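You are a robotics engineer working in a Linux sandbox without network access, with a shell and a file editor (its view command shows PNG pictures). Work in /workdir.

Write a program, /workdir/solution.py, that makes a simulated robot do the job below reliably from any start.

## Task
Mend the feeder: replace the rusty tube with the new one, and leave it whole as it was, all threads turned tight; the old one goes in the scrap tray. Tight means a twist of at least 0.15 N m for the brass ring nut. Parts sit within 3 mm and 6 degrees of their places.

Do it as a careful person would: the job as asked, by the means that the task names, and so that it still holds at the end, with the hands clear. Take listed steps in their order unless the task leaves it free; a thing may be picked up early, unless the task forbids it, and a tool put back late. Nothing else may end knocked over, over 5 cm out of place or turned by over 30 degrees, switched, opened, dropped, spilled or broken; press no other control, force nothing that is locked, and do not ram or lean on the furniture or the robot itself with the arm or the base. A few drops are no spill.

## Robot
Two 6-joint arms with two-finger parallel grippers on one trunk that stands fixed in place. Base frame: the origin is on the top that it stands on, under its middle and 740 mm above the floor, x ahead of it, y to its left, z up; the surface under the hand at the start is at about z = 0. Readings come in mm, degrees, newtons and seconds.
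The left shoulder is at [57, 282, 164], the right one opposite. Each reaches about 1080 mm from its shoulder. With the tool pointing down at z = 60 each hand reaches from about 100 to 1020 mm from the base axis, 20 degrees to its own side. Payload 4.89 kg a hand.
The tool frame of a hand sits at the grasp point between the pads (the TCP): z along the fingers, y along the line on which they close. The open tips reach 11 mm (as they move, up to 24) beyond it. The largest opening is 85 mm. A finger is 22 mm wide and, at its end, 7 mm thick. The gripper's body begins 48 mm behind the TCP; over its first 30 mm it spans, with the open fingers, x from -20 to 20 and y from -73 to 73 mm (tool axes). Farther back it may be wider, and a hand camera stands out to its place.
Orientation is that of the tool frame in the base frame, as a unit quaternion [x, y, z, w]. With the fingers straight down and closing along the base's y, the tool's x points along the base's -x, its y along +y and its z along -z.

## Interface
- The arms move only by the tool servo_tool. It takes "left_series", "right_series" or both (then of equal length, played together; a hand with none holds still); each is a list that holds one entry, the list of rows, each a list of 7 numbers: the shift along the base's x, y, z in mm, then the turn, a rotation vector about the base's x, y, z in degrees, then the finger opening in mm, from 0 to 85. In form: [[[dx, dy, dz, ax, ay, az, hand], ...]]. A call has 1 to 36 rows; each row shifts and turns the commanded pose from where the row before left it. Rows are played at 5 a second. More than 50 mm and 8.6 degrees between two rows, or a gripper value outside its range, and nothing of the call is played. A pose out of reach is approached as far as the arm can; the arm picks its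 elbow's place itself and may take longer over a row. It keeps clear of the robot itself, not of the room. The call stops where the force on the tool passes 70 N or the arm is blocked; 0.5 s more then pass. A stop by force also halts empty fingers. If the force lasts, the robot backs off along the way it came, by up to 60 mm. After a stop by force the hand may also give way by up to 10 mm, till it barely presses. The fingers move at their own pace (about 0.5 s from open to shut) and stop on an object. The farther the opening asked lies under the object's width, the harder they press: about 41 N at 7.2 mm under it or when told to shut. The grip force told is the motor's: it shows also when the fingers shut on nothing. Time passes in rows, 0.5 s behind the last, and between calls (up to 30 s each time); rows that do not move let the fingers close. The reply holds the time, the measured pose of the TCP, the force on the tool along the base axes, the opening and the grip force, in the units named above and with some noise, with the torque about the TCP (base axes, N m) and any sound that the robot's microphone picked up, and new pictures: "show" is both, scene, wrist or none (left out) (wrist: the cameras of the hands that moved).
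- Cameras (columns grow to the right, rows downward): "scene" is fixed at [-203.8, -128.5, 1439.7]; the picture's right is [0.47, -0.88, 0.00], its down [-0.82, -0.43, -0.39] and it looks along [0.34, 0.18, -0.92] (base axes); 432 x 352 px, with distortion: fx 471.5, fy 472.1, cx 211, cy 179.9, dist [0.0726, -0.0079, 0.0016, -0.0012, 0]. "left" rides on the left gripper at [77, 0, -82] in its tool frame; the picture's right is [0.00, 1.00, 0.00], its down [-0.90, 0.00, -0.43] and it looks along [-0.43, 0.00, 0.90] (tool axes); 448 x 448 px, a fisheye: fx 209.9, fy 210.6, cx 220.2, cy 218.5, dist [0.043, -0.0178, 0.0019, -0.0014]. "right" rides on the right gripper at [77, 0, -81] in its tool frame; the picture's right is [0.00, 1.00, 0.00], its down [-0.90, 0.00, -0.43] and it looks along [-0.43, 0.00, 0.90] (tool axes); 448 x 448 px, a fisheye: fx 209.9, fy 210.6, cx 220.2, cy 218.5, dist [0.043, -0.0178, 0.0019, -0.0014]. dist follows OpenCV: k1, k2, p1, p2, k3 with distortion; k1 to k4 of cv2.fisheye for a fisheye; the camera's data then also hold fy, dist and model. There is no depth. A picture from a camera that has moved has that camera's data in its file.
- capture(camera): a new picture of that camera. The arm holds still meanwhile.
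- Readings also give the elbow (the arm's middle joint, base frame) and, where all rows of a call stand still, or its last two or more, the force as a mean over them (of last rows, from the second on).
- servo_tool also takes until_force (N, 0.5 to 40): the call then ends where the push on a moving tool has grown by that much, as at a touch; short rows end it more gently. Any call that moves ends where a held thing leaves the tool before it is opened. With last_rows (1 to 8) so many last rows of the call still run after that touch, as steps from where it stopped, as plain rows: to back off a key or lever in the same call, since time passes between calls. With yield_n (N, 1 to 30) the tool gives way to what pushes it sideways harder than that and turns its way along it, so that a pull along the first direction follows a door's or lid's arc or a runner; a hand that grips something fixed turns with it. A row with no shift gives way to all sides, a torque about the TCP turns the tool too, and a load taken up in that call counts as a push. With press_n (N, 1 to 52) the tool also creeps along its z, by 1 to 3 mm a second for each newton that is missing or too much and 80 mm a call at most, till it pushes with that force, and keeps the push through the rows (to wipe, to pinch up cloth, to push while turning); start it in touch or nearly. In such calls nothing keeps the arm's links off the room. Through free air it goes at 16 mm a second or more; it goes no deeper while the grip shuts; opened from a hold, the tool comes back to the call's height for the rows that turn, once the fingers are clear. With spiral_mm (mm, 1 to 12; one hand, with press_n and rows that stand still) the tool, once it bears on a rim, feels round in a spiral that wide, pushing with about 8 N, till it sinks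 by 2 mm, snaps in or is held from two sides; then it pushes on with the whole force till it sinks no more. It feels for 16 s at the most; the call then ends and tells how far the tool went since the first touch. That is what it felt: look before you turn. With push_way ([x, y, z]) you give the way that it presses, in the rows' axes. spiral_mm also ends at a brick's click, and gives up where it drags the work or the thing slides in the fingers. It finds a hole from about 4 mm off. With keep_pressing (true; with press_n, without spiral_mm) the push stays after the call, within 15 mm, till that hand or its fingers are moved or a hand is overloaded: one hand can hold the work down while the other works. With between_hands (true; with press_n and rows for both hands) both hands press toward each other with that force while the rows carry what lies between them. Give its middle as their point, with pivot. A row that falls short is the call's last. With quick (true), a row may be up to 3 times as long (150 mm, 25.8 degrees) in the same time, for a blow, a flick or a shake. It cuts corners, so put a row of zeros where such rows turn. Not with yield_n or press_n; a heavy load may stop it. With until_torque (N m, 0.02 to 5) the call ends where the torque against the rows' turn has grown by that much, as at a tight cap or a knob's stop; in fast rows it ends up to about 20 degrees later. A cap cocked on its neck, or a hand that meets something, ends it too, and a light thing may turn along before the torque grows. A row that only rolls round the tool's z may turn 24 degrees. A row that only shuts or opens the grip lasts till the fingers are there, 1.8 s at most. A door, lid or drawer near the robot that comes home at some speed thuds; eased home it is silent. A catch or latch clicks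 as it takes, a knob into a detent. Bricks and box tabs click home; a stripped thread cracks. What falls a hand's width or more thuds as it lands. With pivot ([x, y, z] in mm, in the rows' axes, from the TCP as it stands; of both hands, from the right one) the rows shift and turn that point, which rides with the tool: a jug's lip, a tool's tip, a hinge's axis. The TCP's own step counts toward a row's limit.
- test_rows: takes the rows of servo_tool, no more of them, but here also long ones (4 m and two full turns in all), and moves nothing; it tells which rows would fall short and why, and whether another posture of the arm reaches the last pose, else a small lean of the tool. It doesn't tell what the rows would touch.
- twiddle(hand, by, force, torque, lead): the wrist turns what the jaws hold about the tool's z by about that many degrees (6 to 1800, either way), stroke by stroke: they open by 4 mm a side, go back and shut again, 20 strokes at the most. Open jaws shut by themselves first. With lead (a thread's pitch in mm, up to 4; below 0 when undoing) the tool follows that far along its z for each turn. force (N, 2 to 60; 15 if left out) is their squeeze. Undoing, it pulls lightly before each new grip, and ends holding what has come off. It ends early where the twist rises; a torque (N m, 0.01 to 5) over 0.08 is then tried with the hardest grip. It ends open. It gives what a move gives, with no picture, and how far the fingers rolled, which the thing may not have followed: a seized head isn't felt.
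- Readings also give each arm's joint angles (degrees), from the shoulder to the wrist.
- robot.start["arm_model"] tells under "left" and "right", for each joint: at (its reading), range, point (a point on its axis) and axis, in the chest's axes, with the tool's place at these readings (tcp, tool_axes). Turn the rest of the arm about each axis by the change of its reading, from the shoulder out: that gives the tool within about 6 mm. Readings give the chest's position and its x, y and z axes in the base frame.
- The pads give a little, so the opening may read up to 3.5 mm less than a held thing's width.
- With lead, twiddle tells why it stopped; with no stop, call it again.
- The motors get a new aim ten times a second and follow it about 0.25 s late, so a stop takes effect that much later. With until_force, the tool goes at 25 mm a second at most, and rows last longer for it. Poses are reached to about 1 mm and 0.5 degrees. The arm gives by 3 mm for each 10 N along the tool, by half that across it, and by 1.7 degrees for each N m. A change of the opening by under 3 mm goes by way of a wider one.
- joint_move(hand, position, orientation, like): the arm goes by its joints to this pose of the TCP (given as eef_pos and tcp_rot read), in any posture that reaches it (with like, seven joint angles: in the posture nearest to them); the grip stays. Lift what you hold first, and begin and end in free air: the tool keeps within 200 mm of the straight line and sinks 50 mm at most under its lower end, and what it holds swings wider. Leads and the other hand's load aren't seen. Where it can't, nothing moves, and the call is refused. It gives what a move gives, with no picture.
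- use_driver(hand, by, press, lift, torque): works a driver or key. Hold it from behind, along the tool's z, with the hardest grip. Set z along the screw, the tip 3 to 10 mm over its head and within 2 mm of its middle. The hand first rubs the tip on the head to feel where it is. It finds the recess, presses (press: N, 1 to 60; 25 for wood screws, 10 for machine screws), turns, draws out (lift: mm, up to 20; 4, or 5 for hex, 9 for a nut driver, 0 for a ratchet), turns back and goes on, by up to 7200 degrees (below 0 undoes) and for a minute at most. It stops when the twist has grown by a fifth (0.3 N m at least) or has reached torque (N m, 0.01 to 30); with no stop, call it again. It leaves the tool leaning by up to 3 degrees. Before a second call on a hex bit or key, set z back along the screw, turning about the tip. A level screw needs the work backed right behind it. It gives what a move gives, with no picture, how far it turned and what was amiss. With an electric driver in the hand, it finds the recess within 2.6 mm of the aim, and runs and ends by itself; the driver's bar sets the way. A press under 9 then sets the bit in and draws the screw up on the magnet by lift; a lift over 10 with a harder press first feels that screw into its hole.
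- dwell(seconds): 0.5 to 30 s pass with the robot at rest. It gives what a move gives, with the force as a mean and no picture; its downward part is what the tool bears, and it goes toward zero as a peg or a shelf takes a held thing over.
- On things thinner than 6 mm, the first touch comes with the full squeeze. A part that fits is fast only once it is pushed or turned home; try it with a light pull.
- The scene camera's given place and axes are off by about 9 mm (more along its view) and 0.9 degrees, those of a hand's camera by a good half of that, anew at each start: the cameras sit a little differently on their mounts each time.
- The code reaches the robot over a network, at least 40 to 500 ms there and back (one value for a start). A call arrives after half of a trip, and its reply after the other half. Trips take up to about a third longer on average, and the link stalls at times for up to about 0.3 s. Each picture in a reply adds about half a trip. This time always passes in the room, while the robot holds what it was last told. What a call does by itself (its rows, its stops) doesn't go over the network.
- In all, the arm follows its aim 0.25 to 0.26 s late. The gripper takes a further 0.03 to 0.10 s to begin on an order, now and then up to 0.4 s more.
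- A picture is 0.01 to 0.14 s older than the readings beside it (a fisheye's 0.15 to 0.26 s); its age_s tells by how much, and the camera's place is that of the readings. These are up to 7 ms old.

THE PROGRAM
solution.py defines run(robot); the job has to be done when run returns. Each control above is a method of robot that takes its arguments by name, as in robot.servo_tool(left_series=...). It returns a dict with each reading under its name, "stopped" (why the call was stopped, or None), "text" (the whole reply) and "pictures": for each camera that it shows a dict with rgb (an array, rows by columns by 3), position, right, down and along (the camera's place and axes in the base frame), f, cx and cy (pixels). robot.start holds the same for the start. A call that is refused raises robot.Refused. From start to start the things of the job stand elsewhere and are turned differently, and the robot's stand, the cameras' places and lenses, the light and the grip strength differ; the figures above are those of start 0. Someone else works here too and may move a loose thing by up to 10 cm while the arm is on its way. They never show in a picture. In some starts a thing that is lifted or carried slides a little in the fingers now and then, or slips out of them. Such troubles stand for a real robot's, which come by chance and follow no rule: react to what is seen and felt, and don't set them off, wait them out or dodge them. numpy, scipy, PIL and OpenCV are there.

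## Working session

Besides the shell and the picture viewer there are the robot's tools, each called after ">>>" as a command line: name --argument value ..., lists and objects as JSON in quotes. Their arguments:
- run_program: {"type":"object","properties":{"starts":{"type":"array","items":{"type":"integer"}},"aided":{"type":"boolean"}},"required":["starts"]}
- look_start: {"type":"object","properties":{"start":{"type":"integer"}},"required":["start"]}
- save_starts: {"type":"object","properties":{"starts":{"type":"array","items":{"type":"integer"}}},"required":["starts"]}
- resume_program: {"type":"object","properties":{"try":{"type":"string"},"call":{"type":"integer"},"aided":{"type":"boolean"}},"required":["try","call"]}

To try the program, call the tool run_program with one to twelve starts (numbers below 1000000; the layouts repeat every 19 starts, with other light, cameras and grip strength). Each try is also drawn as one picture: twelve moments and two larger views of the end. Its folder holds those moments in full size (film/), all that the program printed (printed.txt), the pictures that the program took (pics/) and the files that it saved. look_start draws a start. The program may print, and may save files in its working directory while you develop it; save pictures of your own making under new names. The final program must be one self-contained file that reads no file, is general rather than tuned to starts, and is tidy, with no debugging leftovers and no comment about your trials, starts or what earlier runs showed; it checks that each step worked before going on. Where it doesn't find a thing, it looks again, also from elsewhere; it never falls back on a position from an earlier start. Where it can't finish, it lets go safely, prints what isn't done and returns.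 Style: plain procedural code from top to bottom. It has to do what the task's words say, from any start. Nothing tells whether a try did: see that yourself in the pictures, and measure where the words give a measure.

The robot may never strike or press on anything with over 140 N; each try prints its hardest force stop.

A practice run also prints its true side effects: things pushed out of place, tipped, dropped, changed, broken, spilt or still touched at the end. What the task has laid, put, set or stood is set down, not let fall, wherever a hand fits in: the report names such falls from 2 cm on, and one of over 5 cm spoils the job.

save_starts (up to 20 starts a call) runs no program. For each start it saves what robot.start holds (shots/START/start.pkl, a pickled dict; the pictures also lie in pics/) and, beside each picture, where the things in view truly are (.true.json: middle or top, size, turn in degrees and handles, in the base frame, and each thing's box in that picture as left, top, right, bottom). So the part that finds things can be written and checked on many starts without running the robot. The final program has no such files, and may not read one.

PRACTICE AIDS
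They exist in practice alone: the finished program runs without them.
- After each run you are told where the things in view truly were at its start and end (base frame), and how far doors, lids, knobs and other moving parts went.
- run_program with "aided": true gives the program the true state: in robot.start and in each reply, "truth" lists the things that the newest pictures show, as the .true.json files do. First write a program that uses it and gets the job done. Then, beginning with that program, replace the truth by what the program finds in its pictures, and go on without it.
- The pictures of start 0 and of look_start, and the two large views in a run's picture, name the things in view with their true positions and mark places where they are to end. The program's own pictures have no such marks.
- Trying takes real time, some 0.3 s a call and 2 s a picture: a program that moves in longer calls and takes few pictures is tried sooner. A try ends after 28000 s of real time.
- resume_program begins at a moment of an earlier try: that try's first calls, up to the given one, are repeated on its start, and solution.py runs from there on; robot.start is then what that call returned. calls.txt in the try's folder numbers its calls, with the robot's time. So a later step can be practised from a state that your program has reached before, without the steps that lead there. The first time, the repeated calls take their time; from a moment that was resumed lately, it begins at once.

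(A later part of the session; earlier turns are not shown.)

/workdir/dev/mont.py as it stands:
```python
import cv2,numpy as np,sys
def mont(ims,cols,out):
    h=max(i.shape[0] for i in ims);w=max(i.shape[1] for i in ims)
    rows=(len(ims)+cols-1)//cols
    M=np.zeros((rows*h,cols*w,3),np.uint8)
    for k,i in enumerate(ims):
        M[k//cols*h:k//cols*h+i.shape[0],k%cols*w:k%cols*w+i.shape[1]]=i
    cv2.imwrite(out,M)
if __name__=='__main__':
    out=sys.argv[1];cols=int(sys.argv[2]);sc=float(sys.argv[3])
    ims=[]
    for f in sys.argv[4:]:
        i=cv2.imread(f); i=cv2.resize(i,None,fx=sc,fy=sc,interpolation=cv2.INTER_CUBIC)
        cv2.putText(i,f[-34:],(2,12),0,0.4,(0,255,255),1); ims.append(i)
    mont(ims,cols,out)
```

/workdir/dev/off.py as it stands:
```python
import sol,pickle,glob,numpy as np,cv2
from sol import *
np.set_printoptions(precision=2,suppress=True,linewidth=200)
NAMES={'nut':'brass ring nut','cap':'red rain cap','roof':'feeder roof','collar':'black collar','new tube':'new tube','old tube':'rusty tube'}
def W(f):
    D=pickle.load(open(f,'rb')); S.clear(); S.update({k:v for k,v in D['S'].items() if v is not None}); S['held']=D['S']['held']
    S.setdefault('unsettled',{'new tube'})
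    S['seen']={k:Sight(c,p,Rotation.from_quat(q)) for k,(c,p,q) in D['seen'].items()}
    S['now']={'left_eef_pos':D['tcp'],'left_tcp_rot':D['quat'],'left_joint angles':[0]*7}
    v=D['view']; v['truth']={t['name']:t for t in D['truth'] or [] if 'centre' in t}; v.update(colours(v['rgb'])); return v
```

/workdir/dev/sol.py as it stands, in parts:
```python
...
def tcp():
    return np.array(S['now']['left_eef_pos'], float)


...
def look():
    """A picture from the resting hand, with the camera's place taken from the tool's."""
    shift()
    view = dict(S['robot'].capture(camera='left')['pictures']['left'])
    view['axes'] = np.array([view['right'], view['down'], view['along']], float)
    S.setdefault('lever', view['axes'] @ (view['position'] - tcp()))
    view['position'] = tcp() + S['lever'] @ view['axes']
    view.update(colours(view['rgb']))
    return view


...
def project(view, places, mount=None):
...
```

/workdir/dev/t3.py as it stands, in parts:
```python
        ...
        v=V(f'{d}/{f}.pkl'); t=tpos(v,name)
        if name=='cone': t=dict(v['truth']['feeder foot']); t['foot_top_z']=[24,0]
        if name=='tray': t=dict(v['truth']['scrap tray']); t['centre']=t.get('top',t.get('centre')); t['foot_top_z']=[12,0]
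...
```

>>> run_program --starts '[0,1,3,10,12,13,14,15,2,5,9,11]' --aided true

```text
start 0: the program ran to its end; ended at 415 s after 297 calls; force stops 0; side effects: nf rusty was dropped, not set down; picture: runs/013_start0/film.png
truly, at the start (base frame, mm): new tube middle [158.0, 192.0, 69.0], turned -54.0 degrees; feeder roof middle [225.0, 20.0, 155.0], turned -90.0 degrees; red rain cap middle [225.0, 20.0, 178.0], turned -90.0 degrees; brass ring nut middle [225.0, 20.0, 206.0], turned -90.0 degrees; rusty tube middle [225.0, 20.0, 81.0], turned -90.0 degrees; scrap tray top [225.0, -158.0, 16.0], turned -90.0 degrees; leaflet middle [592.0, 426.0, 145.0], turned -90.0 degrees; nut feeder job board middle [421.0, 200.0, 11.0], turned -90.0 degrees
truly, at the end (base frame, mm): new tube middle [158.0, 192.0, 69.0], turned -54.0 degrees; black collar middle [476.0, 72.0, 22.0], turned -88.0 degrees; feeder roof middle [385.0, 270.0, 29.0], turned -90.0 degrees; red rain cap middle [597.0, 20.0, 18.0], turned -90.0 degrees; brass ring nut middle [547.0, 131.0, 19.0], turned 156.0 degrees; scrap tray top [225.0, -158.0, 16.0], turned -90.0 degrees; feeder foot middle [225.0, 20.0, 103.0], turned -90.0 degrees; scrap tray middle [225.0, -158.0, 27.0], turned -90.0 degrees
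DROP ['nut', 'off', 40] 191.2
!! 195.5 nut None ['heard: thud']
DROP ['old tube', 'off', 60] 328.2
!! 331.7 old tube None ['heard: thud']
Stopped: the old tube is nowhere to be seen. Not done: put the old tube in the tray, put on the new tube, put on the collar, put on the roof, put on the cap, screw on the nut.
t 414.4

start 1: the program ran to its end; ended at 613 s after 424 calls; force stops 0; side effects: none; picture: runs/013_start1/film.png
truly, at the start (base frame, mm): new tube middle [156.0, 138.0, 69.0], turned -129.0 degrees; feeder roof middle [225.0, 20.0, 155.0], turned -90.0 degrees; red rain cap middle [225.0, 20.0, 178.0], turned -90.0 degrees; brass ring nut middle [225.0, 20.0, 206.0], turned -90.0 degrees; rusty tube middle [225.0, 20.0, 81.0], turned -90.0 degrees; scrap tray top [225.0, -158.0, 16.0], turned -90.0 degrees; leaflet middle [592.0, 426.0, 145.0], turned -90.0 degrees; nut feeder job board middle [421.0, 200.0, 11.0], turned -90.0 degrees
truly, at the end (base frame, mm): new tube middle [463.0, -36.0, 40.0], turned -78.0 degrees; black collar middle [477.0, 70.0, 22.0], turned -89.0 degrees; feeder roof middle [596.0, 20.0, 29.0], turned -90.0 degrees; red rain cap middle [423.0, 26.0, 18.0], turned -69.0 degrees; brass ring nut middle [476.0, -78.0, 34.0], turned -92.0 degrees; rusty tube middle [225.0, -156.0, 73.0], turned -90.0 degrees; scrap tray top [225.0, -158.0, 16.0], turned -90.0 degrees; feeder foot middle [225.0, 20.0, 103.0], turned -90.0 degrees
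DROP ['cap', 'off', 30] 237.6
!! 241.4 cap None ['heard: thud']
DROP ['new tube', 'on', 70] 402.2
!! 405.7 new tube None ['heard: thud']
Stopped: the new tube cannot be picked up. Not done: put on the new tube, put on the collar, put on the roof, put on the cap, screw on the nut.
t 612.6

start 3: the program ran to its end; ended at 945 s after 616 calls; force stops 0; side effects: none; picture: runs/013_start3/film.png
truly, at the start (base frame, mm): new tube middle [272.0, 240.0, 69.0], turned -30.0 degrees; feeder roof middle [225.0, 20.0, 155.0], turned -90.0 degrees; red rain cap middle [225.0, 20.0, 178.0], turned -90.0 degrees; brass ring nut middle [225.0, 20.0, 206.0], turned -90.0 degrees; rusty tube middle [225.0, 20.0, 81.0], turned -90.0 degrees; scrap tray top [225.0, -158.0, 16.0], turned -90.0 degrees; leaflet middle [592.0, 426.0, 145.0], turned -90.0 degrees; nut feeder job board middle [421.0, 200.0, 11.0], turned -90.0 degrees
truly, at the end (base frame, mm): new tube middle [225.0, 21.0, 81.0], turned -31.0 degrees; feeder roof middle [225.0, 20.0, 155.0], turned -53.0 degrees; red rain cap middle [225.0, 20.0, 178.0], turned -93.0 degrees; brass ring nut middle [225.0, 20.0, 206.0], turned -149.0 degrees; rusty tube middle [226.0, -156.0, 43.0], turned 1.0 degrees; scrap tray top [225.0, -158.0, 16.0], turned -90.0 degrees; feeder foot middle [225.0, 20.0, 103.0], turned -91.0 degrees; scrap tray middle [225.0, -158.0, 27.0], turned -90.0 degrees
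DROP ['collar', 'off', 25] 297.8
DROP ['old tube', 'off', 35] 369.5
!! 373.1 old tube None ['heard: thud']
DROP ['roof', 'on', 120] 584.9
!! 588.4 roof None ['heard: thud']
Stopped: the nut is tight before it is home. Not done: screw on the nut.
t 945.2

start 10: the program ran to its end; ended at 496 s after 413 calls; force stops 0; side effects: none; picture: runs/013_start10/film.png
truly, at the start (base frame, mm): new tube middle [229.0, 226.0, 69.0], turned 142.0 degrees; feeder roof middle [225.0, 20.0, 155.0], turned -90.0 degrees; red rain cap middle [225.0, 20.0, 178.0], turned -90.0 degrees; brass ring nut middle [225.0, 20.0, 206.0], turned -90.0 degrees; rusty tube middle [225.0, 20.0, 81.0], turned -90.0 degrees; scrap tray top [225.0, -158.0, 16.0], turned -90.0 degrees; leaflet middle [592.0, 426.0, 145.0], turned -90.0 degrees; nut feeder job board middle [421.0, 200.0, 11.0], turned -90.0 degrees
truly, at the end (base frame, mm): new tube middle [265.0, 37.0, 93.0], turned 143.0 degrees; black collar middle [311.0, 11.0, 27.0], turned -89.0 degrees; feeder roof middle [596.0, 20.0, 29.0], turned -90.0 degrees; red rain cap middle [475.0, -75.0, 18.0], turned -90.0 degrees; brass ring nut middle [346.0, 21.0, 34.0], turned 148.0 degrees; rusty tube middle [227.0, -157.0, 73.0], turned -90.0 degrees; scrap tray top [225.0, -158.0, 16.0], turned -90.0 degrees; feeder foot middle [224.0, 20.0, 103.0], turned -90.0 degrees; scrap tray middle [225.0, -158.0, 27.0], turned -90.0 degrees; nut feeder job board middle [421.0, 200.0, 11.0], turned -90.0 degrees
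DROP ['nut', 'off', 120] 169.0
!! 175.4 nut None ['heard: thud']
DROP ['collar', 'off', 60] 256.7
!! 260.3 collar None ['heard: thud']
DROP ['new tube', 'on', 35] 343.7
!! 347.8 new tube None ['heard: thud']
Stopped: the new tube cannot be picked up. Not done: put on the new tube, put on the collar, put on the roof, put on the cap, screw on the nut.
t 496.4

start 12: the program ran to its end; ended at 609 s after 431 calls; force stops 0; side effects: nf rusty was dropped, not set down; picture: runs/013_start12/film.png
truly, at the start (base frame, mm): new tube middle [276.0, 255.0, 69.0], turned -141.0 degrees; feeder roof middle [225.0, 20.0, 155.0], turned -90.0 degrees; red rain cap middle [225.0, 20.0, 178.0], turned -90.0 degrees; brass ring nut middle [225.0, 20.0, 206.0], turned -90.0 degrees; rusty tube middle [225.0, 20.0, 81.0], turned -90.0 degrees; scrap tray top [225.0, -158.0, 16.0], turned -90.0 degrees; leaflet middle [592.0, 426.0, 145.0], turned -90.0 degrees; nut feeder job board middle [421.0, 200.0, 11.0], turned -90.0 degrees
truly, at the end (base frame, mm): new tube middle [276.0, 255.0, 69.0], turned -141.0 degrees; black collar middle [594.0, 15.0, 22.0], turned -90.0 degrees; feeder roof middle [406.0, 20.0, 33.0], turned -90.0 degrees; red rain cap middle [512.0, 9.0, 18.0], turned -109.0 degrees; brass ring nut middle [475.0, -77.0, 34.0], turned 90.0 degrees; rusty tube middle [320.0, 21.0, 70.0], turned -91.0 degrees; scrap tray top [225.0, -158.0, 16.0], turned -90.0 degrees; feeder foot middle [226.0, 19.0, 103.0], turned -90.0 degrees; scrap tray middle [225.0, -158.0, 27.0], turned -90.0 degrees
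DROP ['cap', 'off', 70] 226.7
DROP ['roof', 'off', 50] 265.9
!! 269.5 roof None ['heard: thud']
DROP ['old tube', 'off', 100] 355.9
!! 360.2 old tube None ['heard: thud']
Stopped: the old tube cannot be picked up. Not done: put the old tube in the tray, put on the new tube, put on the collar, put on the roof, put on the cap, screw on the nut.
t 608.5

start 13: the program ran to its end; ended at 1029 s after 860 calls; force stops 0; side effects: none; picture: runs/013_start13/film.png
truly, at the start (base frame, mm): new tube middle [262.0, 222.0, 69.0], turned 50.0 degrees; feeder roof middle [225.0, 20.0, 155.0], turned -90.0 degrees; red rain cap middle [225.0, 20.0, 178.0], turned -90.0 degrees; brass ring nut middle [225.0, 20.0, 206.0], turned -90.0 degrees; rusty tube middle [225.0, 20.0, 81.0], turned -90.0 degrees; scrap tray top [225.0, -158.0, 16.0], turned -90.0 degrees; leaflet middle [592.0, 426.0, 145.0], turned -90.0 degrees; nut feeder job board middle [421.0, 200.0, 11.0], turned -90.0 degrees
truly, at the end (base frame, mm): new tube middle [224.0, 20.0, 81.0], turned 49.0 degrees; feeder roof middle [224.0, 20.0, 155.0], turned -90.0 degrees; red rain cap middle [225.0, 20.0, 178.0], turned -39.0 degrees; brass ring nut middle [355.0, 329.0, 19.0], turned 165.0 degrees; rusty tube middle [225.0, -157.0, 73.0], turned -90.0 degrees; scrap tray top [225.0, -158.0, 16.0], turned -90.0 degrees; leaflet middle [592.0, 426.0, 145.0], turned -90.0 degrees; nut feeder job board middle [421.0, 200.0, 11.0], turned -90.0 degrees
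DROP ['nut', 'off', 20] 176.2
!! 179.6 nut None ['heard: thud']
DROP ['collar', 'on', 40] 385.7
!! 389.7 collar None ['heard: thud']
DROP ['cap', 'on', 110] 710.3
!! 713.3 cap None ['heard: thud']
Stopped: the nut cannot be picked up. Not done: screw on the nut.
t 1028.9

start 14: the program ran to its end; ended at 939 s after 641 calls; force stops 0; side effects: none; picture: runs/013_start14/film.png
truly, at the start (base frame, mm): new tube middle [296.0, 137.0, 69.0], turned 76.0 degrees; feeder roof middle [225.0, 20.0, 155.0], turned -90.0 degrees; red rain cap middle [225.0, 20.0, 178.0], turned -90.0 degrees; brass ring nut middle [225.0, 20.0, 206.0], turned -90.0 degrees; rusty tube middle [225.0, 20.0, 81.0], turned -90.0 degrees; scrap tray top [225.0, -158.0, 16.0], turned -90.0 degrees
truly, at the end (base frame, mm): new tube middle [224.0, 21.0, 81.0], turned 114.0 degrees; feeder roof middle [224.0, 20.0, 155.0], turned -90.0 degrees; red rain cap middle [224.0, 20.0, 178.0], turned -102.0 degrees; brass ring nut middle [319.0, 28.0, 19.0], turned -113.0 degrees; rusty tube middle [225.0, -156.0, 43.0], turned 0.0 degrees; scrap tray top [225.0, -158.0, 16.0], turned -90.0 degrees; feeder foot middle [224.0, 20.0, 103.0], turned -90.0 degrees; scrap tray middle [225.0, -158.0, 27.0], turned -90.0 degrees; nut feeder job board middle [421.0, 200.0, 11.0], turned -90.0 degrees
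DROP ['old tube', 'off', 80] 367.5
!! 371.6 old tube None ['heard: thud']
DROP ['new tube', 'on', 110] 488.0
!! 491.1 new tube None ['heard: thud']
DROP ['nut', 'on', 30] 753.1
!! 757.3 nut None ['heard: thud']
Stopped: the nut cannot be picked up. Not done: screw on the nut.
t 938.6

start 15: the program ran to its end; ended at 558 s after 396 calls; force stops 0; side effects: none; picture: runs/013_start15/film.png
truly, at the start (base frame, mm): new tube middle [160.0, 154.0, 69.0], turned 95.0 degrees; feeder roof middle [225.0, 20.0, 155.0], turned -90.0 degrees; red rain cap middle [225.0, 20.0, 178.0], turned -90.0 degrees; brass ring nut middle [225.0, 20.0, 206.0], turned -90.0 degrees; rusty tube middle [225.0, 20.0, 81.0], turned -90.0 degrees; scrap tray top [225.0, -158.0, 16.0], turned -90.0 degrees; leaflet middle [592.0, 426.0, 145.0], turned -90.0 degrees; nut feeder job board middle [421.0, 200.0, 11.0], turned -90.0 degrees
truly, at the end (base frame, mm): new tube middle [225.0, 21.0, 81.0], turned 95.0 degrees; black collar middle [224.0, 20.0, 141.0], turned -8.0 degrees; feeder roof middle [404.0, 18.0, 29.0], turned -90.0 degrees; red rain cap middle [474.0, -11.0, 18.0], turned -90.0 degrees; brass ring nut middle [475.0, -77.0, 34.0], turned 90.0 degrees; rusty tube middle [223.0, -158.0, 73.0], turned -90.0 degrees; scrap tray top [225.0, -158.0, 16.0], turned -90.0 degrees; leaflet middle [592.0, 426.0, 145.0], turned -90.0 degrees
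DROP ['roof', 'off', 80] 252.6
!! 256.8 roof None ['heard: thud']
DROP ['collar', 'off', 110] 287.6
!! 292.0 collar None ['heard: thud']
Stopped: the roof is nowhere to be seen. Not done: put on the roof, put on the cap, screw on the nut.
t 557.2

start 2: the program ran to its end; ended at 665 s after 484 calls; force stops 0; side effects: none; picture: runs/013_start2/film.png
truly, at the start (base frame, mm): new tube middle [207.0, 227.0, 69.0], turned 70.0 degrees; feeder roof middle [225.0, -30.0, 155.0], turned -90.0 degrees; red rain cap middle [225.0, -30.0, 178.0], turned -90.0 degrees; brass ring nut middle [225.0, -30.0, 206.0], turned -90.0 degrees; rusty tube middle [225.0, -30.0, 81.0], turned -90.0 degrees; scrap tray top [225.0, -208.0, 16.0], turned -90.0 degrees; leaflet middle [592.0, 376.0, 145.0], turned -90.0 degrees; nut feeder job board middle [421.0, 150.0, 11.0], turned -90.0 degrees
truly, at the end (base frame, mm): feeder roof middle [225.0, -30.0, 155.0], turned -90.0 degrees; red rain cap middle [225.0, -30.0, 178.0], turned -91.0 degrees; brass ring nut middle [225.0, -30.0, 206.0], turned -148.0 degrees; rusty tube middle [226.0, -208.0, 73.0], turned -90.0 degrees; feeder foot middle [225.0, -30.0, 103.0], turned -91.0 degrees; scrap tray middle [225.0, -208.0, 27.0], turned -90.0 degrees
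Stopped: the nut is tight before it is home. Not done: screw on the nut.
t 664.8

start 5: the program ran to its end; ended at 807 s after 657 calls; force stops 0; side effects: none; picture: runs/013_start5/film.png
truly, at the start (base frame, mm): new tube middle [242.0, 335.0, 69.0], turned -49.0 degrees; feeder roof middle [225.0, 70.0, 155.0], turned -90.0 degrees; red rain cap middle [225.0, 70.0, 178.0], turned -90.0 degrees; brass ring nut middle [225.0, 70.0, 206.0], turned -90.0 degrees; rusty tube middle [225.0, 70.0, 81.0], turned -90.0 degrees; scrap tray top [225.0, -108.0, 16.0], turned -90.0 degrees; leaflet middle [592.0, 476.0, 145.0], turned -90.0 degrees; nut feeder job board middle [421.0, 250.0, 11.0], turned -90.0 degrees
truly, at the end (base frame, mm): feeder roof middle [225.0, 70.0, 155.0], turned -90.0 degrees; red rain cap middle [225.0, 71.0, 178.0], turned -91.0 degrees; brass ring nut middle [354.0, 423.0, 19.0], turned 142.0 degrees; rusty tube middle [227.0, -106.0, 73.0], turned -90.0 degrees; leaflet middle [592.0, 476.0, 145.0], turned -90.0 degrees
!! 180.2 nut None ['heard: thud']
Stopped: the nut cannot be picked up. Not done: screw on the nut.
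t 807.0

start 9: the program ran to its end; ended at 859 s after 478 calls; force stops 0; side effects: none; picture: runs/013_start9/film.png
truly, at the start (base frame, mm): new tube middle [231.0, 111.0, 69.0], turned 123.0 degrees; feeder roof middle [275.0, -130.0, 155.0], turned -90.0 degrees; red rain cap middle [275.0, -130.0, 178.0], turned -90.0 degrees; brass ring nut middle [275.0, -130.0, 206.0], turned -90.0 degrees; rusty tube middle [275.0, -130.0, 81.0], turned -90.0 degrees; scrap tray top [275.0, -308.0, 16.0], turned -90.0 degrees; nut feeder job board middle [471.0, 50.0, 11.0], turned -90.0 degrees
truly, at the end (base frame, mm): feeder roof middle [275.0, -130.0, 155.0], turned -91.0 degrees; red rain cap middle [275.0, -130.0, 178.0], turned -89.0 degrees; brass ring nut middle [275.0, -130.0, 206.0], turned -157.0 degrees; rusty tube middle [275.0, -306.0, 73.0], turned -91.0 degrees; scrap tray top [275.0, -308.0, 16.0], turned -90.0 degrees; feeder foot middle [275.0, -130.0, 103.0], turned -91.0 degrees; scrap tray middle [275.0, -308.0, 27.0], turned -90.0 degrees
Stopped: the nut is tight before it is home. Not done: screw on the nut.
t 858.8

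start 11: the program ran to its end; ended at 965 s after 628 calls; force stops 0; side effects: none; picture: runs/013_start11/film.png
truly, at the start (base frame, mm): new tube middle [124.0, 84.0, 27.0], turned -93.0 degrees; feeder roof middle [275.0, -130.0, 155.0], turned -90.0 degrees; red rain cap middle [275.0, -130.0, 178.0], turned -90.0 degrees; brass ring nut middle [275.0, -130.0, 206.0], turned -90.0 degrees; rusty tube middle [275.0, -130.0, 81.0], turned -90.0 degrees; scrap tray top [275.0, -308.0, 16.0], turned -90.0 degrees; nut feeder job board middle [471.0, 50.0, 11.0], turned -90.0 degrees
truly, at the end (base frame, mm): new tube middle [275.0, -130.0, 81.0], turned 171.0 degrees; feeder roof middle [275.0, -131.0, 155.0], turned -91.0 degrees; red rain cap middle [275.0, -131.0, 178.0], turned -91.0 degrees; brass ring nut middle [275.0, -130.0, 206.0], turned -154.0 degrees; rusty tube middle [275.0, -307.0, 73.0], turned -90.0 degrees; scrap tray top [275.0, -308.0, 16.0], turned -90.0 degrees; feeder foot middle [275.0, -130.0, 103.0], turned -91.0 degrees; scrap tray middle [275.0, -308.0, 27.0], turned -90.0 degrees
!! 395.7 new tube stopped in row 14 (left hand): the held thing left the tool; []
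!! 471.7 new tube stopped in row 4 (left hand): the held thing left the tool;  []
Stopped: the nut is tight before it is home. Not done: screw on the nut.
t 965.3
```

```bash
cd /workdir; L(){ grep -v "  test\|rod tip\|heading_for" runs/013_start$1/log.txt; }; L 2 | tail -22 | cut -c1-125; for s in 3 9 11; do L $s | grep "close_on (nut" | tail -13 | sed -E 's/.*nut 6 (\S+)\).*/\1/' | tr '\n' ' '; L $s | tail -9 | grep twist| cut -c1-90; done
```

```text
 567 c426 twist () -> 0.04 | p (224.5 -29.9 227.1) y89 F (2.6 -1 3.3) T 0.04 g 6.1
 572 c429 close_on (nut 6 192.7) -> True | p (224.6 -29.9 227.8) y270 F (-0.5 0.6 0.5) T 0.01 g 6.2
 578 c432 twist () -> 0.02 | p (224.7 -29.7 227.2) y90 F (-1.4 0.4 5) T 0.02 g 6.2
 582 c435 close_on (nut 6 193.2) -> True | p (224.6 -29.4 227.1) y270 F (-0.1 -0.2 0.3) T 0.01 g 6.0
 588 c438 twist () -> 0.04 | p (224.5 -29.5 226.7) y90 F (0.9 -2.3 2.8) T 0.04 g 6.0
 593 c441 close_on (nut 6 193.9) -> True | p (225 -29.5 226.1) y270 F (-0.3 0.9 -0.1) T -0.02 g 6.0
 599 c444 twist () -> 0.02 | p (224.5 -29.5 225.5) y90 F (-0.3 -1.3 2.6) T 0.02 g 6.0
 604 c447 close_on (nut 6 194.4) -> True | p (224.9 -29.3 225.1) y270 F (-0.3 -0.5 0.6) T -0.02 g 6.1
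 610 c450 twist () -> 0.03 | p (224.6 -30.1 224.9) y90 F (1.3 -1.2 2.3) T 0.03 g 6.1
 614 c453 close_on (nut 6 195.3) -> True | p (224.6 -29.1 225.5) y270 F (-0.4 0.6 0.1) T -0.02 g 6.0
 620 c456 twist () -> 0.05 | p (224.5 -30 225.1) y90 F (-0.7 0 3.1) T 0.05 g 6.0
 625 c459 close_on (nut 6 196) -> True | p (224.7 -29.7 224.8) y270 F (-0.3 0.5 -0.6) T -0.03 g 5.9
 631 c462 twist () -> 0.04 | p (224.7 -29.6 224.3) y90 F (0.2 1.1 2.9) T 0.04 g 5.9
 635 c465 close_on (nut 6 196.6) -> True | p (224.8 -29.3 224.3) y270 F (0.8 0.4 -0.2) T -0.01 g 6.1
 641 c468 twist () -> 0.02 | p (224.7 -29.6 223.8) y90 F (-0.9 -2.4 5.5) T 0.02 g 6.1
 646 c471 close_on (nut 6 197.2) -> True | p (224.2 -29 224) y270 F (1.1 -0.2 0.1) T 0.03 g 6.0
 652 c475 twist () -> 0.24 | p (225.4 -29.5 223.7) y223 F (-0.4 -0.7 1.1) T 0.24 g 5.8
 654 c477 twist () -> 0.29 | p (225.3 -29.5 223.7) y219 F (1 0.2 0.7) T 0.29 g 6.3
 657 c479 twist () -> 0.28 | p (225.4 -29.5 223.7) y214 F (0.4 -0.4 -0.2) T 0.28 g 6.3
 660 c481 twist () -> 0.41 | p (225.5 -29.5 223.7) y209 F (0.5 0.8 -0.4) T 0.41 g 7.2
 660 c481 screw_on (nut) RAISED Stuck('the nut is tight before it is home') | p (225.5 -29.5 223.7) y209 F (0.5 0.8 -0.4) T 0
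 661 c482 lower (16.8) -> True | p (225.6 -29 223.8) y209 F (-0.8 -1.4 0.1) T 0.43 g 7.2
12 190.7 191.8 193.3 194 194.8 195.8 197 198 198.7 200 201.3 202.3  920 c600 twist () -> 0.06 | p (225.1 20.7 225.7) y90 F (-1.6 -4 4.7) T 0.06 g 5.9
 932 c607 twist () -> 0.18 | p (225.8 20.9 225.1) y225 F (-0.6 -1 0.1) T 0.18 g 5.8
 935 c609 twist () -> 0.25 | p (225.8 20.9 225.1) y220 F (0.8 0.6 1.1) T 0.25 g 5.8
 938 c611 twist () -> 0.3 | p (225.9 20.8 225.1) y215 F (0.4 0.1 0.2) T 0.3 g 5.8
 940 c613 twist () -> 0.36 | p (226 20.7 225.1) y210 F (-0.1 0 0.6) T 0.36 g 5.8
12 190.7 191.4 191.9 192.7 193.2 193.9 194.7 195.6 196.2 196.8 197.5 198.2  837 c465 twist () -> 0.15 | p (274.8 -130.6 222.1) y227 F (-0.2 0.1 -0.6) T 0.15 g 6.2
 841 c467 twist () -> 0.18 | p (274.8 -130.6 222.1) y222 F (-0.4 -0.3 0) T 0.18 g 6.2
 844 c469 twist () -> 0.23 | p (274.8 -130.6 222.1) y217 F (0.6 0.1 0.7) T 0.23 g 6.2
 847 c471 twist () -> 0.25 | p (274.8 -130.8 222.2) y212 F (-0.4 0.5 -0.3) T 0.25 g 6.2
 850 c473 twist () -> 0.35 | p (274.7 -130.6 222.1) y208 F (-0.3 1.6 0.2) T 0.35 g 6.2
 854 c475 twist () -> 0.39 | p (274.7 -130.5 222.1) y203 F (-0.6 0.7 -0.1) T 0.39 g 6.1
12 190.6 191.5 192.6 193.2 193.9 195 195.6 196.4 197.1 197.7 198.4 199.6  938 c610 twist () -> 0.01 | p (275.6 -131 223.1) y90 F (1.4 2.5 3.3) T 0.01 g 5.8
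 949 c617 twist () -> 0.18 | p (275.2 -130.6 222) y225 F (-1.8 0.6 0.1) T 0.18 g 5.8
 952 c619 twist () -> 0.22 | p (275.5 -130.4 222.3) y220 F (-0.9 0.8 -0.5) T 0.22 g 5.8
 955 c621 twist () -> 0.25 | p (275 -131.2 222.2) y215 F (-0.8 1.7 1) T 0.25 g 6.2
 958 c623 twist () -> 0.34 | p (275.3 -130.4 222.1) y210 F (-0.8 -0.2 0.5) T 0.34 g 6.2
 961 c625 twist () -> 0.39 | p (275.4 -130.3 222.2) y206 F (-1.5 0.4 -0.2) T 0.39 g 6.5
```

```bash
cd /workdir && L(){ grep -v "  test\|rod tip\|heading_for" runs/013_start$1/log.txt; }; L 5 | sed -n '/put_on (cap)/,$p' | cut -c1-150 | head -32; echo; L 11 | sed -n '/scrap (old/,/put_on (new/p' | cut -c1-170 | head -40
```

```text
 577 c453 put_on (cap) -> True | p (223.3 70.9 230.8) y90 F (-0.4 -0.3 0) T 0.01 g 50.7
 587 c464 on_feeder (nut) -> None | p (224.5 70.2 259.5) y115 F (0.3 0.3 0.3) T -0.04 g 50.7
 592 c469 scan (view41 nut (340 100) 360 None) -> <0.48 (411 79.7 12) h128 u1.0> | p (330 99.4 399.3) y90 F (-0.5 0.8 -0.6) T -0.02 g 50.7
 599 c474 scan (view42 nut (411 79.7 34.5) 130) -> <0.52 (407.1 72.7 22.4) h68 u-0.2> | p (409.6 81 258.8) y90 F (-1.2 0.4 -0.3) T 0.03 g 50.7
 599 c474 find (nut) -> <0.52 (407.1 72.7 22.4) h68 u-0.2> | p (409.6 81 258.8) y90 F (-1.2 0.4 -0.3) T 0.03 g 50.7
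 611 c483 close_on (nut 36 12) -> True | p (416.9 97.1 36.9) y68 F (-0.1 -0.4 0.2) T 0.02 g 33.5
 611 c483 grasp_tumbled (nut <0.52 (407.1 72.7 22.4) h68 u-0.2> 68) -> True | p (416.9 97.1 36.9) y68 F (-0.1 -0.4 0.2) T 0.02 g 33.5
 622 c490 lower (44.9 3 5) -> False | p (373.4 409.4 43.6) y90 F (-0.3 0.2 -0.4) T 0.02 g 33.5
 624 c491 lower (21.9 2.5 2) -> True | p (374.5 408.7 36.2) y90 F (0.1 -0.8 -0.2) T 0.01 g 33.5
 626 c493 put_down ((374.4 410) (90)) -> True | p (372.3 408.3 81.6) y90 F (-1.1 0.1 -0.2) T -0.02 g 60.4
 626 c493 stand_up (nut <0.52 (407.1 72.7 22.4) h68 u-0.2>) -> None | p (372.3 408.3 81.6) y90 F (-1.1 0.1 -0.2) T -0.02 g 60.4
 629 c497 scan (view43 nut (374.4 410 34.5) 130) -> <0.49 (374.5 382.7 22.4) h90 u-0.2> | p (374.8 408.6 260.2) y90 F (-0.8 0.7 -0.4) T 0 g 60.4
 629 c497 find (nut) -> <0.49 (374.5 382.7 22.4) h90 u-0.2> | p (374.8 408.6 260.2) y90 F (-0.8 0.7 -0.4) T 0 g 60.4
 644 c508 close_on (nut 36 12) -> False | p (373.9 415.4 42.3) y90 F (0 -0.4 -0.4) T 0 g 60.1
 646 c509 grasp_tumbled (nut <0.49 (374.5 382.7 22.4) h90 u-0.2> 90 35) -> False | p (375.1 454.7 94.9) y91 F (0.1 0.1 0.4) T -0.06 g 60.1
 646 c509 stand_up (nut <0.49 (374.5 382.7 22.4) h90 u-0.2>) -> None | p (375.1 454.7 94.9) y91 F (0.1 0.1 0.4) T -0.06 g 60.1
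 651 c515 scan (view44 nut (374.5 404.9 18.5) 130) -> <0.51 (391.1 387.7 12) h103 u1.0> | p (374.5 405 259.4) y90 F (-1.2 0.5 0.3) T -0.03 g 60.1
 651 c515 find (nut) -> <0.51 (391.1 387.7 12) h103 u1.0> | p (374.5 405 259.4) y90 F (-1.2 0.5 0.3) T -0.03 g 60.1
 657 c521   refine view45 nut <0.45 (391.5 385.9 12) h98 u1.0> | p (393.4 388.6 99.1) y103 F (-0.4 0.3 -0.1) T 0.01 g 46.1
 661 c524 lower (52 4 5) -> False | p (388.5 384.8 51.9) y104 F (0.6 0.6 -0.4) T -0.01 g 46.1
 665 c528 close_on (nut 6 12) -> False | p (392.3 385.9 53.8) y104 F (-0.4 1 0.3) T -0.04 g 45.9
 669 c533 scan (view46 nut (391.1 387.7 34.5) 130) -> <0.54 (398.8 391.2 22.4) h155 u-0.2> | p (392.7 387 256.5) y90 F (-0.1 -0.8 0.2) T 0 g 45.9
 669 c533 find (nut) -> <0.54 (398.8 391.2 22.4) h155 u-0.2> | p (392.7 387 256.5) y90 F (-0.1 -0.8 0.2) T 0 g 45.9
 686 c546 close_on (nut 36 12) -> True | p (374.7 402.4 37.2) y155 F (-0.5 0.3 -0.1) T -0.02 g 33.5
 686 c546 grasp_tumbled (nut <0.54 (398.8 391.2 22.4) h155 u-0.2> 155) -> True | p (374.7 402.4 37.2) y155 F (-0.5 0.3 -0.1) T -0.02 g 33.5
 695 c553 lower (45.2 3 5) -> False | p (374.8 409.9 44) y90 F (-0.6 0.2 -1) T 0.03 g 33.5
 696 c554 lower (22.2 2.5 2) -> True | p (374.1 409.9 37.3) y90 F (-0.4 -0.5 -0.4) T -0.01 g 33.5
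 699 c556 put_down ((374.4 410) (90)) -> True | p (372.2 409.4 82.9) y90 F (0.2 0.4 0.2) T -0.03 g 60.3
 699 c556 stand_up (nut <0.54 (398.8 391.2 22.4) h155 u-0.2>) -> None | p (372.2 409.4 82.9) y90 F (0.2 0.4 0.2) T -0.03 g 60.3
 702 c560 scan (view47 nut (374.4 410 34.5) 130) -> <0.49 (374.1 389.8 12) h87 u1.0> | p (375.1 412.5 257.1) y90 F (0.5 -0.3 -0.6) T -0.02 g 60.3
 702 c560 find (nut) -> <0.49 (374.1 389.8 12) h87 u1.0> | p (375.1 412.5 257.1) y90 F (0.5 -0.3 -0.6) T -0.02 g 60.3
 708 c567   refine view48 nut <0.48 (373.8 387.7 12) h84 u1.0> | p (375.6 388.2 99.3) y87 F (-0.7 -0.4 -0.2) T 0.01 g 46.4

 366 c226 scrap (old tube) -> True | p (276.2 -305.8 258.4) y90 F (0.2 0.3 -0.8) T -0.03 g 78.7
 373 c232 scan (view14 new tube (122.5 84.9 28) 130) -> <0.66 (65.5 87.7 28) h-3 u0.0> | p (122.1 84.8 261.1) y90 F (0.4 -0.6 -0.1) T 0.02 g 78.7
 373 c232 find (new tube) -> <0.66 (65.5 87.7 28) h-3 u0.0> | p (122.1 84.8 261.1) y90 F (0.4 -0.6 -0.1) T 0.02 g 78.7
 390 c242 close_on (new tube 56 -0) -> True | p (122.7 84.5 35.2) y177 F (0.1 -0.2 -0.1) T 0.01 g 55.5
 390 c242 grasp_tumbled (new tube <0.66 (65.5 87.7 28) h-3 u0.0> 177) -> True | p (122.7 84.5 35.2) y177 F (0.1 -0.2 -0.1) T 0.01 g 55.5
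 392 c245   !! stopped in row 14 (left hand): the held thing left the tool; the commanded pose is now the measured one [] | p (123 85.1 104.4) y177 F (0.3 -0.2 -0.8) T 0.
 397 c246 put_down ((425.3 210.6) (90)) RAISED Slipped() | p (361.4 85.8 102.7) y111 F (0.4 -0.4 -0.5) T 0 g 80.5
 397 c246 stand_up (new tube <0.66 (65.5 87.7 28) h-3 u0.0>) RAISED Slipped() | p (361.4 85.8 102.7) y111 F (0.4 -0.4 -0.5) T 0 g 80.5
 397 c246 pick_up (new tube) RAISED Slipped() | p (361.4 85.8 102.7) y111 F (0.4 -0.4 -0.5) T 0 g 80.5
 397 c246 put_on (new tube) RAISED Slipped() | p (361.4 85.8 102.7) y111 F (0.4 -0.4 -0.5) T 0 g 80.5
```

```bash
cd /workdir/dev && cat > crop.py <<'EOF'
# crop.py out-size radius_mm scale file:name ...   crops round the true place of a thing
import sys
from off import *
from mont import mont
cols=int(sys.argv[1]); rad=float(sys.argv[2]); ims=[]
for a in sys.argv[3:]:
    st,n,name=a.split(':'); run,st=st.split('/')
    v=W('../runs/%s_start%s/v%03d.pkl'%(run,st,int(n)))
    t=v['truth'].get(NAMES[name]); c=np.array(t['centre'] if t else [*tcp()[:2],20])
    p=project(v,c); r=rad*v['f']/np.linalg.norm(c-v['position']); k=128/r
    im=cv2.warpAffine(v['rgb'][...,::-1],np.float32([[k,0,128-k*p[0]],[0,k,128-k*p[1]]]),(256,256),flags=cv2.INTER_CUBIC)
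    cv2.putText(im,a+(' t%s'%t['tilt'] if t else ''),(2,12),0,0.4,(0,255,255),1); ims.append(im)
    if t: print(a,t['centre'],t['tilt'],t['yaw'],t['foot_top_z'])
mont(ims,cols,'m.png')
EOF
cd ..; L(){ grep -v "  test\|rod tip\|heading_for" runs/013_start$1/log.txt; }; for s in 0 1 10 12 15; do echo "=== $s"; L $s | tac | sed '/DROP/q' | tac | grep -v "lower\|stand_up\| find " | cut -c1-135 | head -14; done
```

```text
=== 0
 328 c232 DROP ['old tube', 'off', 60] | p (223.2 20.4 334.3) y90 F (0.2 0 -0.6) T 0.03 g 54.2
 328 c233   !! None ['heard: thud'] | p (223.2 20.4 334.3) y90 F (0.2 0 -0.6) T 0.03 g 54.2
 333 c234 put_down ((224.9 -156.9 16) (90 90 50 130 10 170 220 270)) RAISED Slipped() | p (294.6 21.8 332.6) y90 F (-0.6 0 -0.3) T 0.01
 333 c234 scrap (old tube) RAISED Slipped() | p (294.6 21.8 332.6) y90 F (-0.6 0 -0.3) T 0.01 g 79.6
 338 c239 scan (view16 new tube (157.3 191.1 69) 130) -> <0.58 (157.4 191.1 12) h0 u1.0> | p (155.9 192.6 261.8) y90 F (-0.2 -0.1 -0.1)
 344 c244 scan (view17 tray (224.9 -156.9 40) 130) -> <0.87 (224.8 -156.9 16) h90 u1.0> | p (224.3 -156.6 260.7) y90 F (0.1 0.2 -0.1) T
 358 c258 on_feeder (old tube) -> None | p (226.3 19 229.4) y115 F (-0.3 0 -1) T 0.03 g 79.6
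 363 c263 scan (view21 old tube (340 100) 360 None) -> <0.15 (641.3 -223.8 40) h132 u0.0> | p (330.7 99.4 399.5) y90 F (-0.7 -0.2 -0.2)
 370 c267 scan (view22 old tube (340 -180) 360 None) -> <0.06 (205.9 39.5 40) h33 u0.0> | p (328 -179.6 398.9) y90 F (-0.4 0.4 -0.7) T 
 377 c272 scan (view23 old tube (340 0) 360 None) -> <0.09 (204.3 -40.5 40) h114 u0.0> | p (449.8 -0.6 400.3) y90 F (-0.9 -0.5 0.6) T 0
 383 c277 scan (view24 old tube (340 280) 360 None) -> <0.31 (261.6 -38.7 40) h146 u0.0> | p (329.9 280 400.6) y90 F (0.4 -0.8 0.1) T -
 390 c282 scan (view25 old tube (214 -7.2 40) 130) -> <0.09 (223.5 -50.4 40) h126 u0.0> | p (212.9 -7 261.1) y50 F (-0.6 0.4 -0.2) T 0.
 396 c287 scan (view26 old tube (340 -80) 360 None) -> <0.14 (568.2 -227.3 40) h85 u0.0> | p (190.6 -80.2 400.1) y90 F (0.2 0.3 0) T -0
 403 c291 scan (view27 old tube (340 480) 360 None) -> <0.36 (247 -32.6 40) h79 u0.0> | p (359.5 479.8 399.5) y90 F (-0.6 -0.2 0.6) T -
=== 1
 402 c272 DROP ['new tube', 'on', 70] | p (383.8 19.7 333.8) y90 F (-0.5 0 0.2) T -0.02 g 56.3
 402 c273   !! None ['heard: thud'] | p (383.8 19.7 333.8) y90 F (-0.5 0 0.2) T -0.02 g 56.3
 408 c274 put_on (new tube) RAISED Slipped() | p (285.1 20.4 333.6) y90 F (-0.7 0.4 0.2) T 0 g 80.1
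 422 c288 on_feeder (new tube) -> None | p (226.6 19.7 230.4) y115 F (0.3 0 0.1) T -0.01 g 80.1
 427 c293 scan (view22 new tube (340 100) 360 None) -> <0.80 (406 -48.1 40) h12 u0.0> | p (330.3 100.1 399.6) y90 F (0.2 0 -0.6) T -0.0
 434 c298 scan (view23 new tube (461.7 -36.3 40) 130) -> <0.79 (407.3 -47 40) h12 u0.0> | p (461.6 -35.3 258.6) y90 F (-1 -0.1 -0.8) T 
 446 c306 grasp_tumbled (new tube <0.79 (407.3 -47 40) h12 u0.0> 12) -> False | p (463.1 -34.1 116.2) y12 F (-0.9 0 0.3) T -0.03 g 79.8
 453 c312 scan (view24 new tube (463 -35.2 40) 130) -> <0.80 (407.7 -47.2 40) h12 u0.0> | p (463.4 -34.1 260.4) y90 F (-0.2 -0.1 0.1) T
 464 c319 grasp_tumbled (new tube <0.80 (407.7 -47.2 40) h12 u0.0> 12) -> False | p (464.1 -34.7 118.4) y12 F (0.5 0.8 -0.2) T 0.02 g 8
 471 c325 scan (view25 new tube (463.4 -35.3 40) 130) -> <0.78 (407.3 -47.4 40) h12 u0.0> | p (463.4 -34.9 260.3) y90 F (0 0.3 -0.6) T 
 482 c332 grasp_tumbled (new tube <0.78 (407.3 -47.4 40) h12 u0.0> 12) -> False | p (463.3 -35.5 117) y12 F (-0.9 0.7 0) T 0.01 g 80.1
 489 c338 scan (view26 new tube (463 -35.5 40) 130) -> <0.80 (407.6 -47.2 40) h12 u0.0> | p (462.3 -35.9 259.6) y90 F (1.2 -0.5 0.5) T 
 501 c345 grasp_tumbled (new tube <0.80 (407.6 -47.2 40) h12 u0.0> 12) -> False | p (463.7 -36 117.9) y12 F (0.8 0.6 0.5) T -0.03 g 80.
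 507 c351 scan (view27 new tube (463.3 -35.4 40) 130) -> <0.80 (407.3 -47.5 40) h12 u0.0> | p (463.5 -35.6 260) y90 F (0.1 0.3 -0.5) T 
=== 10
 344 c255 DROP ['new tube', 'on', 35] | p (385.5 21.8 332.8) y90 F (1.2 -1.4 -0.6) T 0.02 g 54.5
 344 c256   !! None ['heard: thud'] | p (385.5 21.8 332.8) y90 F (1.2 -1.4 -0.6) T 0.02 g 54.5
 349 c257 put_on (new tube) RAISED Slipped() | p (243.3 20.9 333.4) y90 F (-0.2 0.4 -0.5) T -0.02 g 80.6
 362 c271 on_feeder (new tube) -> None | p (224 21.7 230.3) y115 F (0.3 0.2 -0.7) T -0.01 g 80.6
 367 c276 scan (view25 new tube (340 100) 360 None) -> <0.48 (219 27.2 40) h-7 u0.0> | p (329.9 100.3 400.7) y90 F (0.1 0.1 0) T 0.01 g
 373 c281 scan (view26 new tube (275.6 20.3 40) 130) -> <0.46 (335.8 2.65 40) h158 u0.0> | p (275.8 20.2 260.6) y10 F (0.6 -0.7 -0.2) T
 380 c288 grasp_tumbled (new tube <0.46 (335.8 2.65 40) h158 u0.0> -22) -> False | p (282.1 24.6 116.9) y-22 F (0 0 0.1) T 0 g 80.6
 385 c294 scan (view27 new tube (283 24 40) 130) -> <0.44 (229.4 28.9 40) h-11 u0.0> | p (282.5 23.6 259.9) y10 F (-0.1 0.6 0) T 0.03 g
 393 c302 grasp_tumbled (new tube <0.44 (229.4 28.9 40) h-11 u0.0> -11) -> False | p (284.2 18.6 116.5) y-11 F (0.3 -0.6 0.5) T -0.02 g
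 398 c308 scan (view28 new tube (285.3 18 40) 130) -> <0.45 (232.6 49.9 40) h-25 u0.0> | p (285.3 18.2 259.8) y10 F (-0.4 0.2 0.5) T 0.
 405 c316 grasp_tumbled (new tube <0.45 (232.6 49.9 40) h-25 u0.0> -25) -> False | p (283.8 25.8 116.8) y-25 F (-0.8 -0.7 -0.6) T -0.01
 410 c322 scan (view29 new tube (284.3 25.8 40) 130) -> <0.44 (228.1 36.1 40) h-15 u0.0> | p (284.3 26.1 259.7) y10 F (0.4 0.2 -0.2) T 
 418 c330 grasp_tumbled (new tube <0.44 (228.1 36.1 40) h-15 u0.0> -15) -> False | p (282.1 22.5 117) y-15 F (1.1 -0.4 0.1) T 0 g 80.6
 422 c336 scan (view30 new tube (283.1 21.3 40) 130) -> <0.46 (233.4 49.3 40) h-25 u0.0> | p (283.3 21.2 260.5) y10 F (0.6 0.7 -0.2) T 
=== 12
 356 c235 DROP ['old tube', 'off', 100] | p (224.8 21.2 334.7) y90 F (-0.4 -0.4 -0.8) T -0.02 g 54.4
 356 c236   !! None ['heard: thud'] | p (224.8 21.2 334.7) y90 F (-0.4 -0.4 -0.8) T -0.02 g 54.4
 362 c237 put_down ((225.5 -156.3 16) (90 90 50 130 10 170 220 270)) RAISED Slipped() | p (351 22.2 337.1) y90 F (-1.1 1 -0.4) T -0.04 
 362 c237 scrap (old tube) RAISED Slipped() | p (351 22.2 337.1) y90 F (-1.1 1 -0.4) T -0.04 g 78.7
 368 c243 scan (view19 new tube (276.1 253.9 69) 130) -> <0.54 (275.7 254.2 12) h0 u1.0> | p (276 254.3 260.7) y90 F (-0.1 0.3 0.3) T 0
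 375 c248 scan (view20 tray (225.5 -156.3 40) 130) -> <0.88 (225.3 -156.1 16) h90 u1.0> | p (227 -156.5 260.5) y90 F (-0.4 0 -0.5) T -0
 390 c262 on_feeder (old tube) -> None | p (226.9 18.8 229.5) y115 F (0.9 -0.9 -1) T 0 g 78.7
 397 c267 scan (view24 old tube (340 100) 360 None) -> <0.20 (314 15.4 12) h0 u1.0> | p (330.1 100.3 399.4) y90 F (-0.3 -0.2 -0.1) T 0.
 403 c271 scan (view25 old tube (340 -180) 360 None) -> <0.16 (318.6 19.7 12) h0 u1.0> | p (330.6 -179.2 399.7) y90 F (-0.3 1.1 0.4) T 
 409 c275 scan (view26 old tube (340 0) 360 None) -> <0.23 (243 -23.7 40) h32 u0.0> | p (449.6 -1 400.2) y90 F (0.5 0.5 0.4) T 0.01 g 7
 416 c279 scan (view27 old tube (340 280) 360 None) -> <0.21 (156.1 -112.7 40) h68 u0.0> | p (330.5 279.7 401) y90 F (-0.3 0.2 -0.1) T 
 422 c283 scan (view28 old tube (340 -80) 360 None) -> <0.35 (319.6 20.3 12) h0 u1.0> | p (190.2 -80 400) y90 F (0.8 0.1 0.4) T 0.02 g 
 430 c288 scan (view29 old tube (319.6 20.3 69) 130) -> <0.28 (243.4 -21.7 40) h30 u0.0> | p (318.6 20.7 261.1) y10 F (0.4 0.1 0.2) T 0
 434 c293 scan (view30 old tube (292.8 6.8 40) 130) -> <0.30 (316.6 20.7 12) h0 u1.0> | p (293.6 6.9 259.2) y10 F (0.2 0.1 -1.2) T -0.0
=== 15
 288 c186 DROP ['collar', 'off', 110] | p (225.4 20 237.3) y90 F (-0.2 0.2 -1.2) T 0.04 g 57.9
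 288 c187   !! None ['heard: thud'] | p (225.4 20 237.3) y90 F (-0.2 0.2 -1.2) T 0.04 g 57.9
 294 c188 put_down ((594.3 21.5)) RAISED Slipped() | p (344.6 20.1 237.8) y90 F (0.7 -0.3 0.7) T 0 g 82.2
 294 c188 take_off (collar) RAISED Slipped() | p (344.6 20.1 237.8) y90 F (0.7 -0.3 0.7) T 0 g 82.2
 309 c203 on_feeder (collar) -> None | p (225 21.7 229.5) y115 F (0.7 -0.6 0) T 0.01 g 82.5
 309 c203 take_off (collar) -> True | p (225 21.7 229.5) y115 F (0.7 -0.6 0) T 0.01 g 82.5
 315 c209 scan (view16 new tube (160.2 153.7 69) 130) -> <0.65 (159.6 153.1 12) h0 u1.0> | p (161 153.8 259.9) y90 F (-0.4 0.2 -0.3) T 
 321 c214 scan (view17 tray (225.2 -157.7 36) 130) -> <0.86 (225.1 -156.2 16) h90 u1.0> | p (225.7 -156.5 259.5) y90 F (0 0.2 0) T -0.0
 326 c218 on_feeder (old tube) -> <0.52 (224.9 18.9 24) h0 u1.0> | p (224.9 21.3 229.5) y90 F (-0.3 -0.6 0.2) T 0.01 g 82.2
 334 c223 close_on (old tube 55 24) -> True | p (224.2 20.6 149.2) y90 F (-0.3 0.9 0.8) T 0 g 54.3
 355 c234 put_down ((225.1 -156.2 16) (90 90 50 130 10 170 220 270)) -> True | p (223.4 -155.5 186.5) y90 F (0.1 0.4 -1.1) T 0 g 78.9
 358 c238 scan (view19 old tube (225.1 -156.2 73) 130) -> <0.56 (222.7 -159 16) h0 u1.0> | p (226 -156.7 259.7) y90 F (-0.9 -0.4 0.2) T
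 358 c238 scrap (old tube) -> True | p (226 -156.7 259.7) y90 F (-0.9 -0.4 0.2) T 0.02 g 78.9
 363 c243 scan (view20 new tube (159.6 153.1 69) 130) -> <0.65 (159.4 153.4 12) h0 u1.0> | p (159.4 153.6 260.2) y90 F (-0.8 0 -0.8) T 
```

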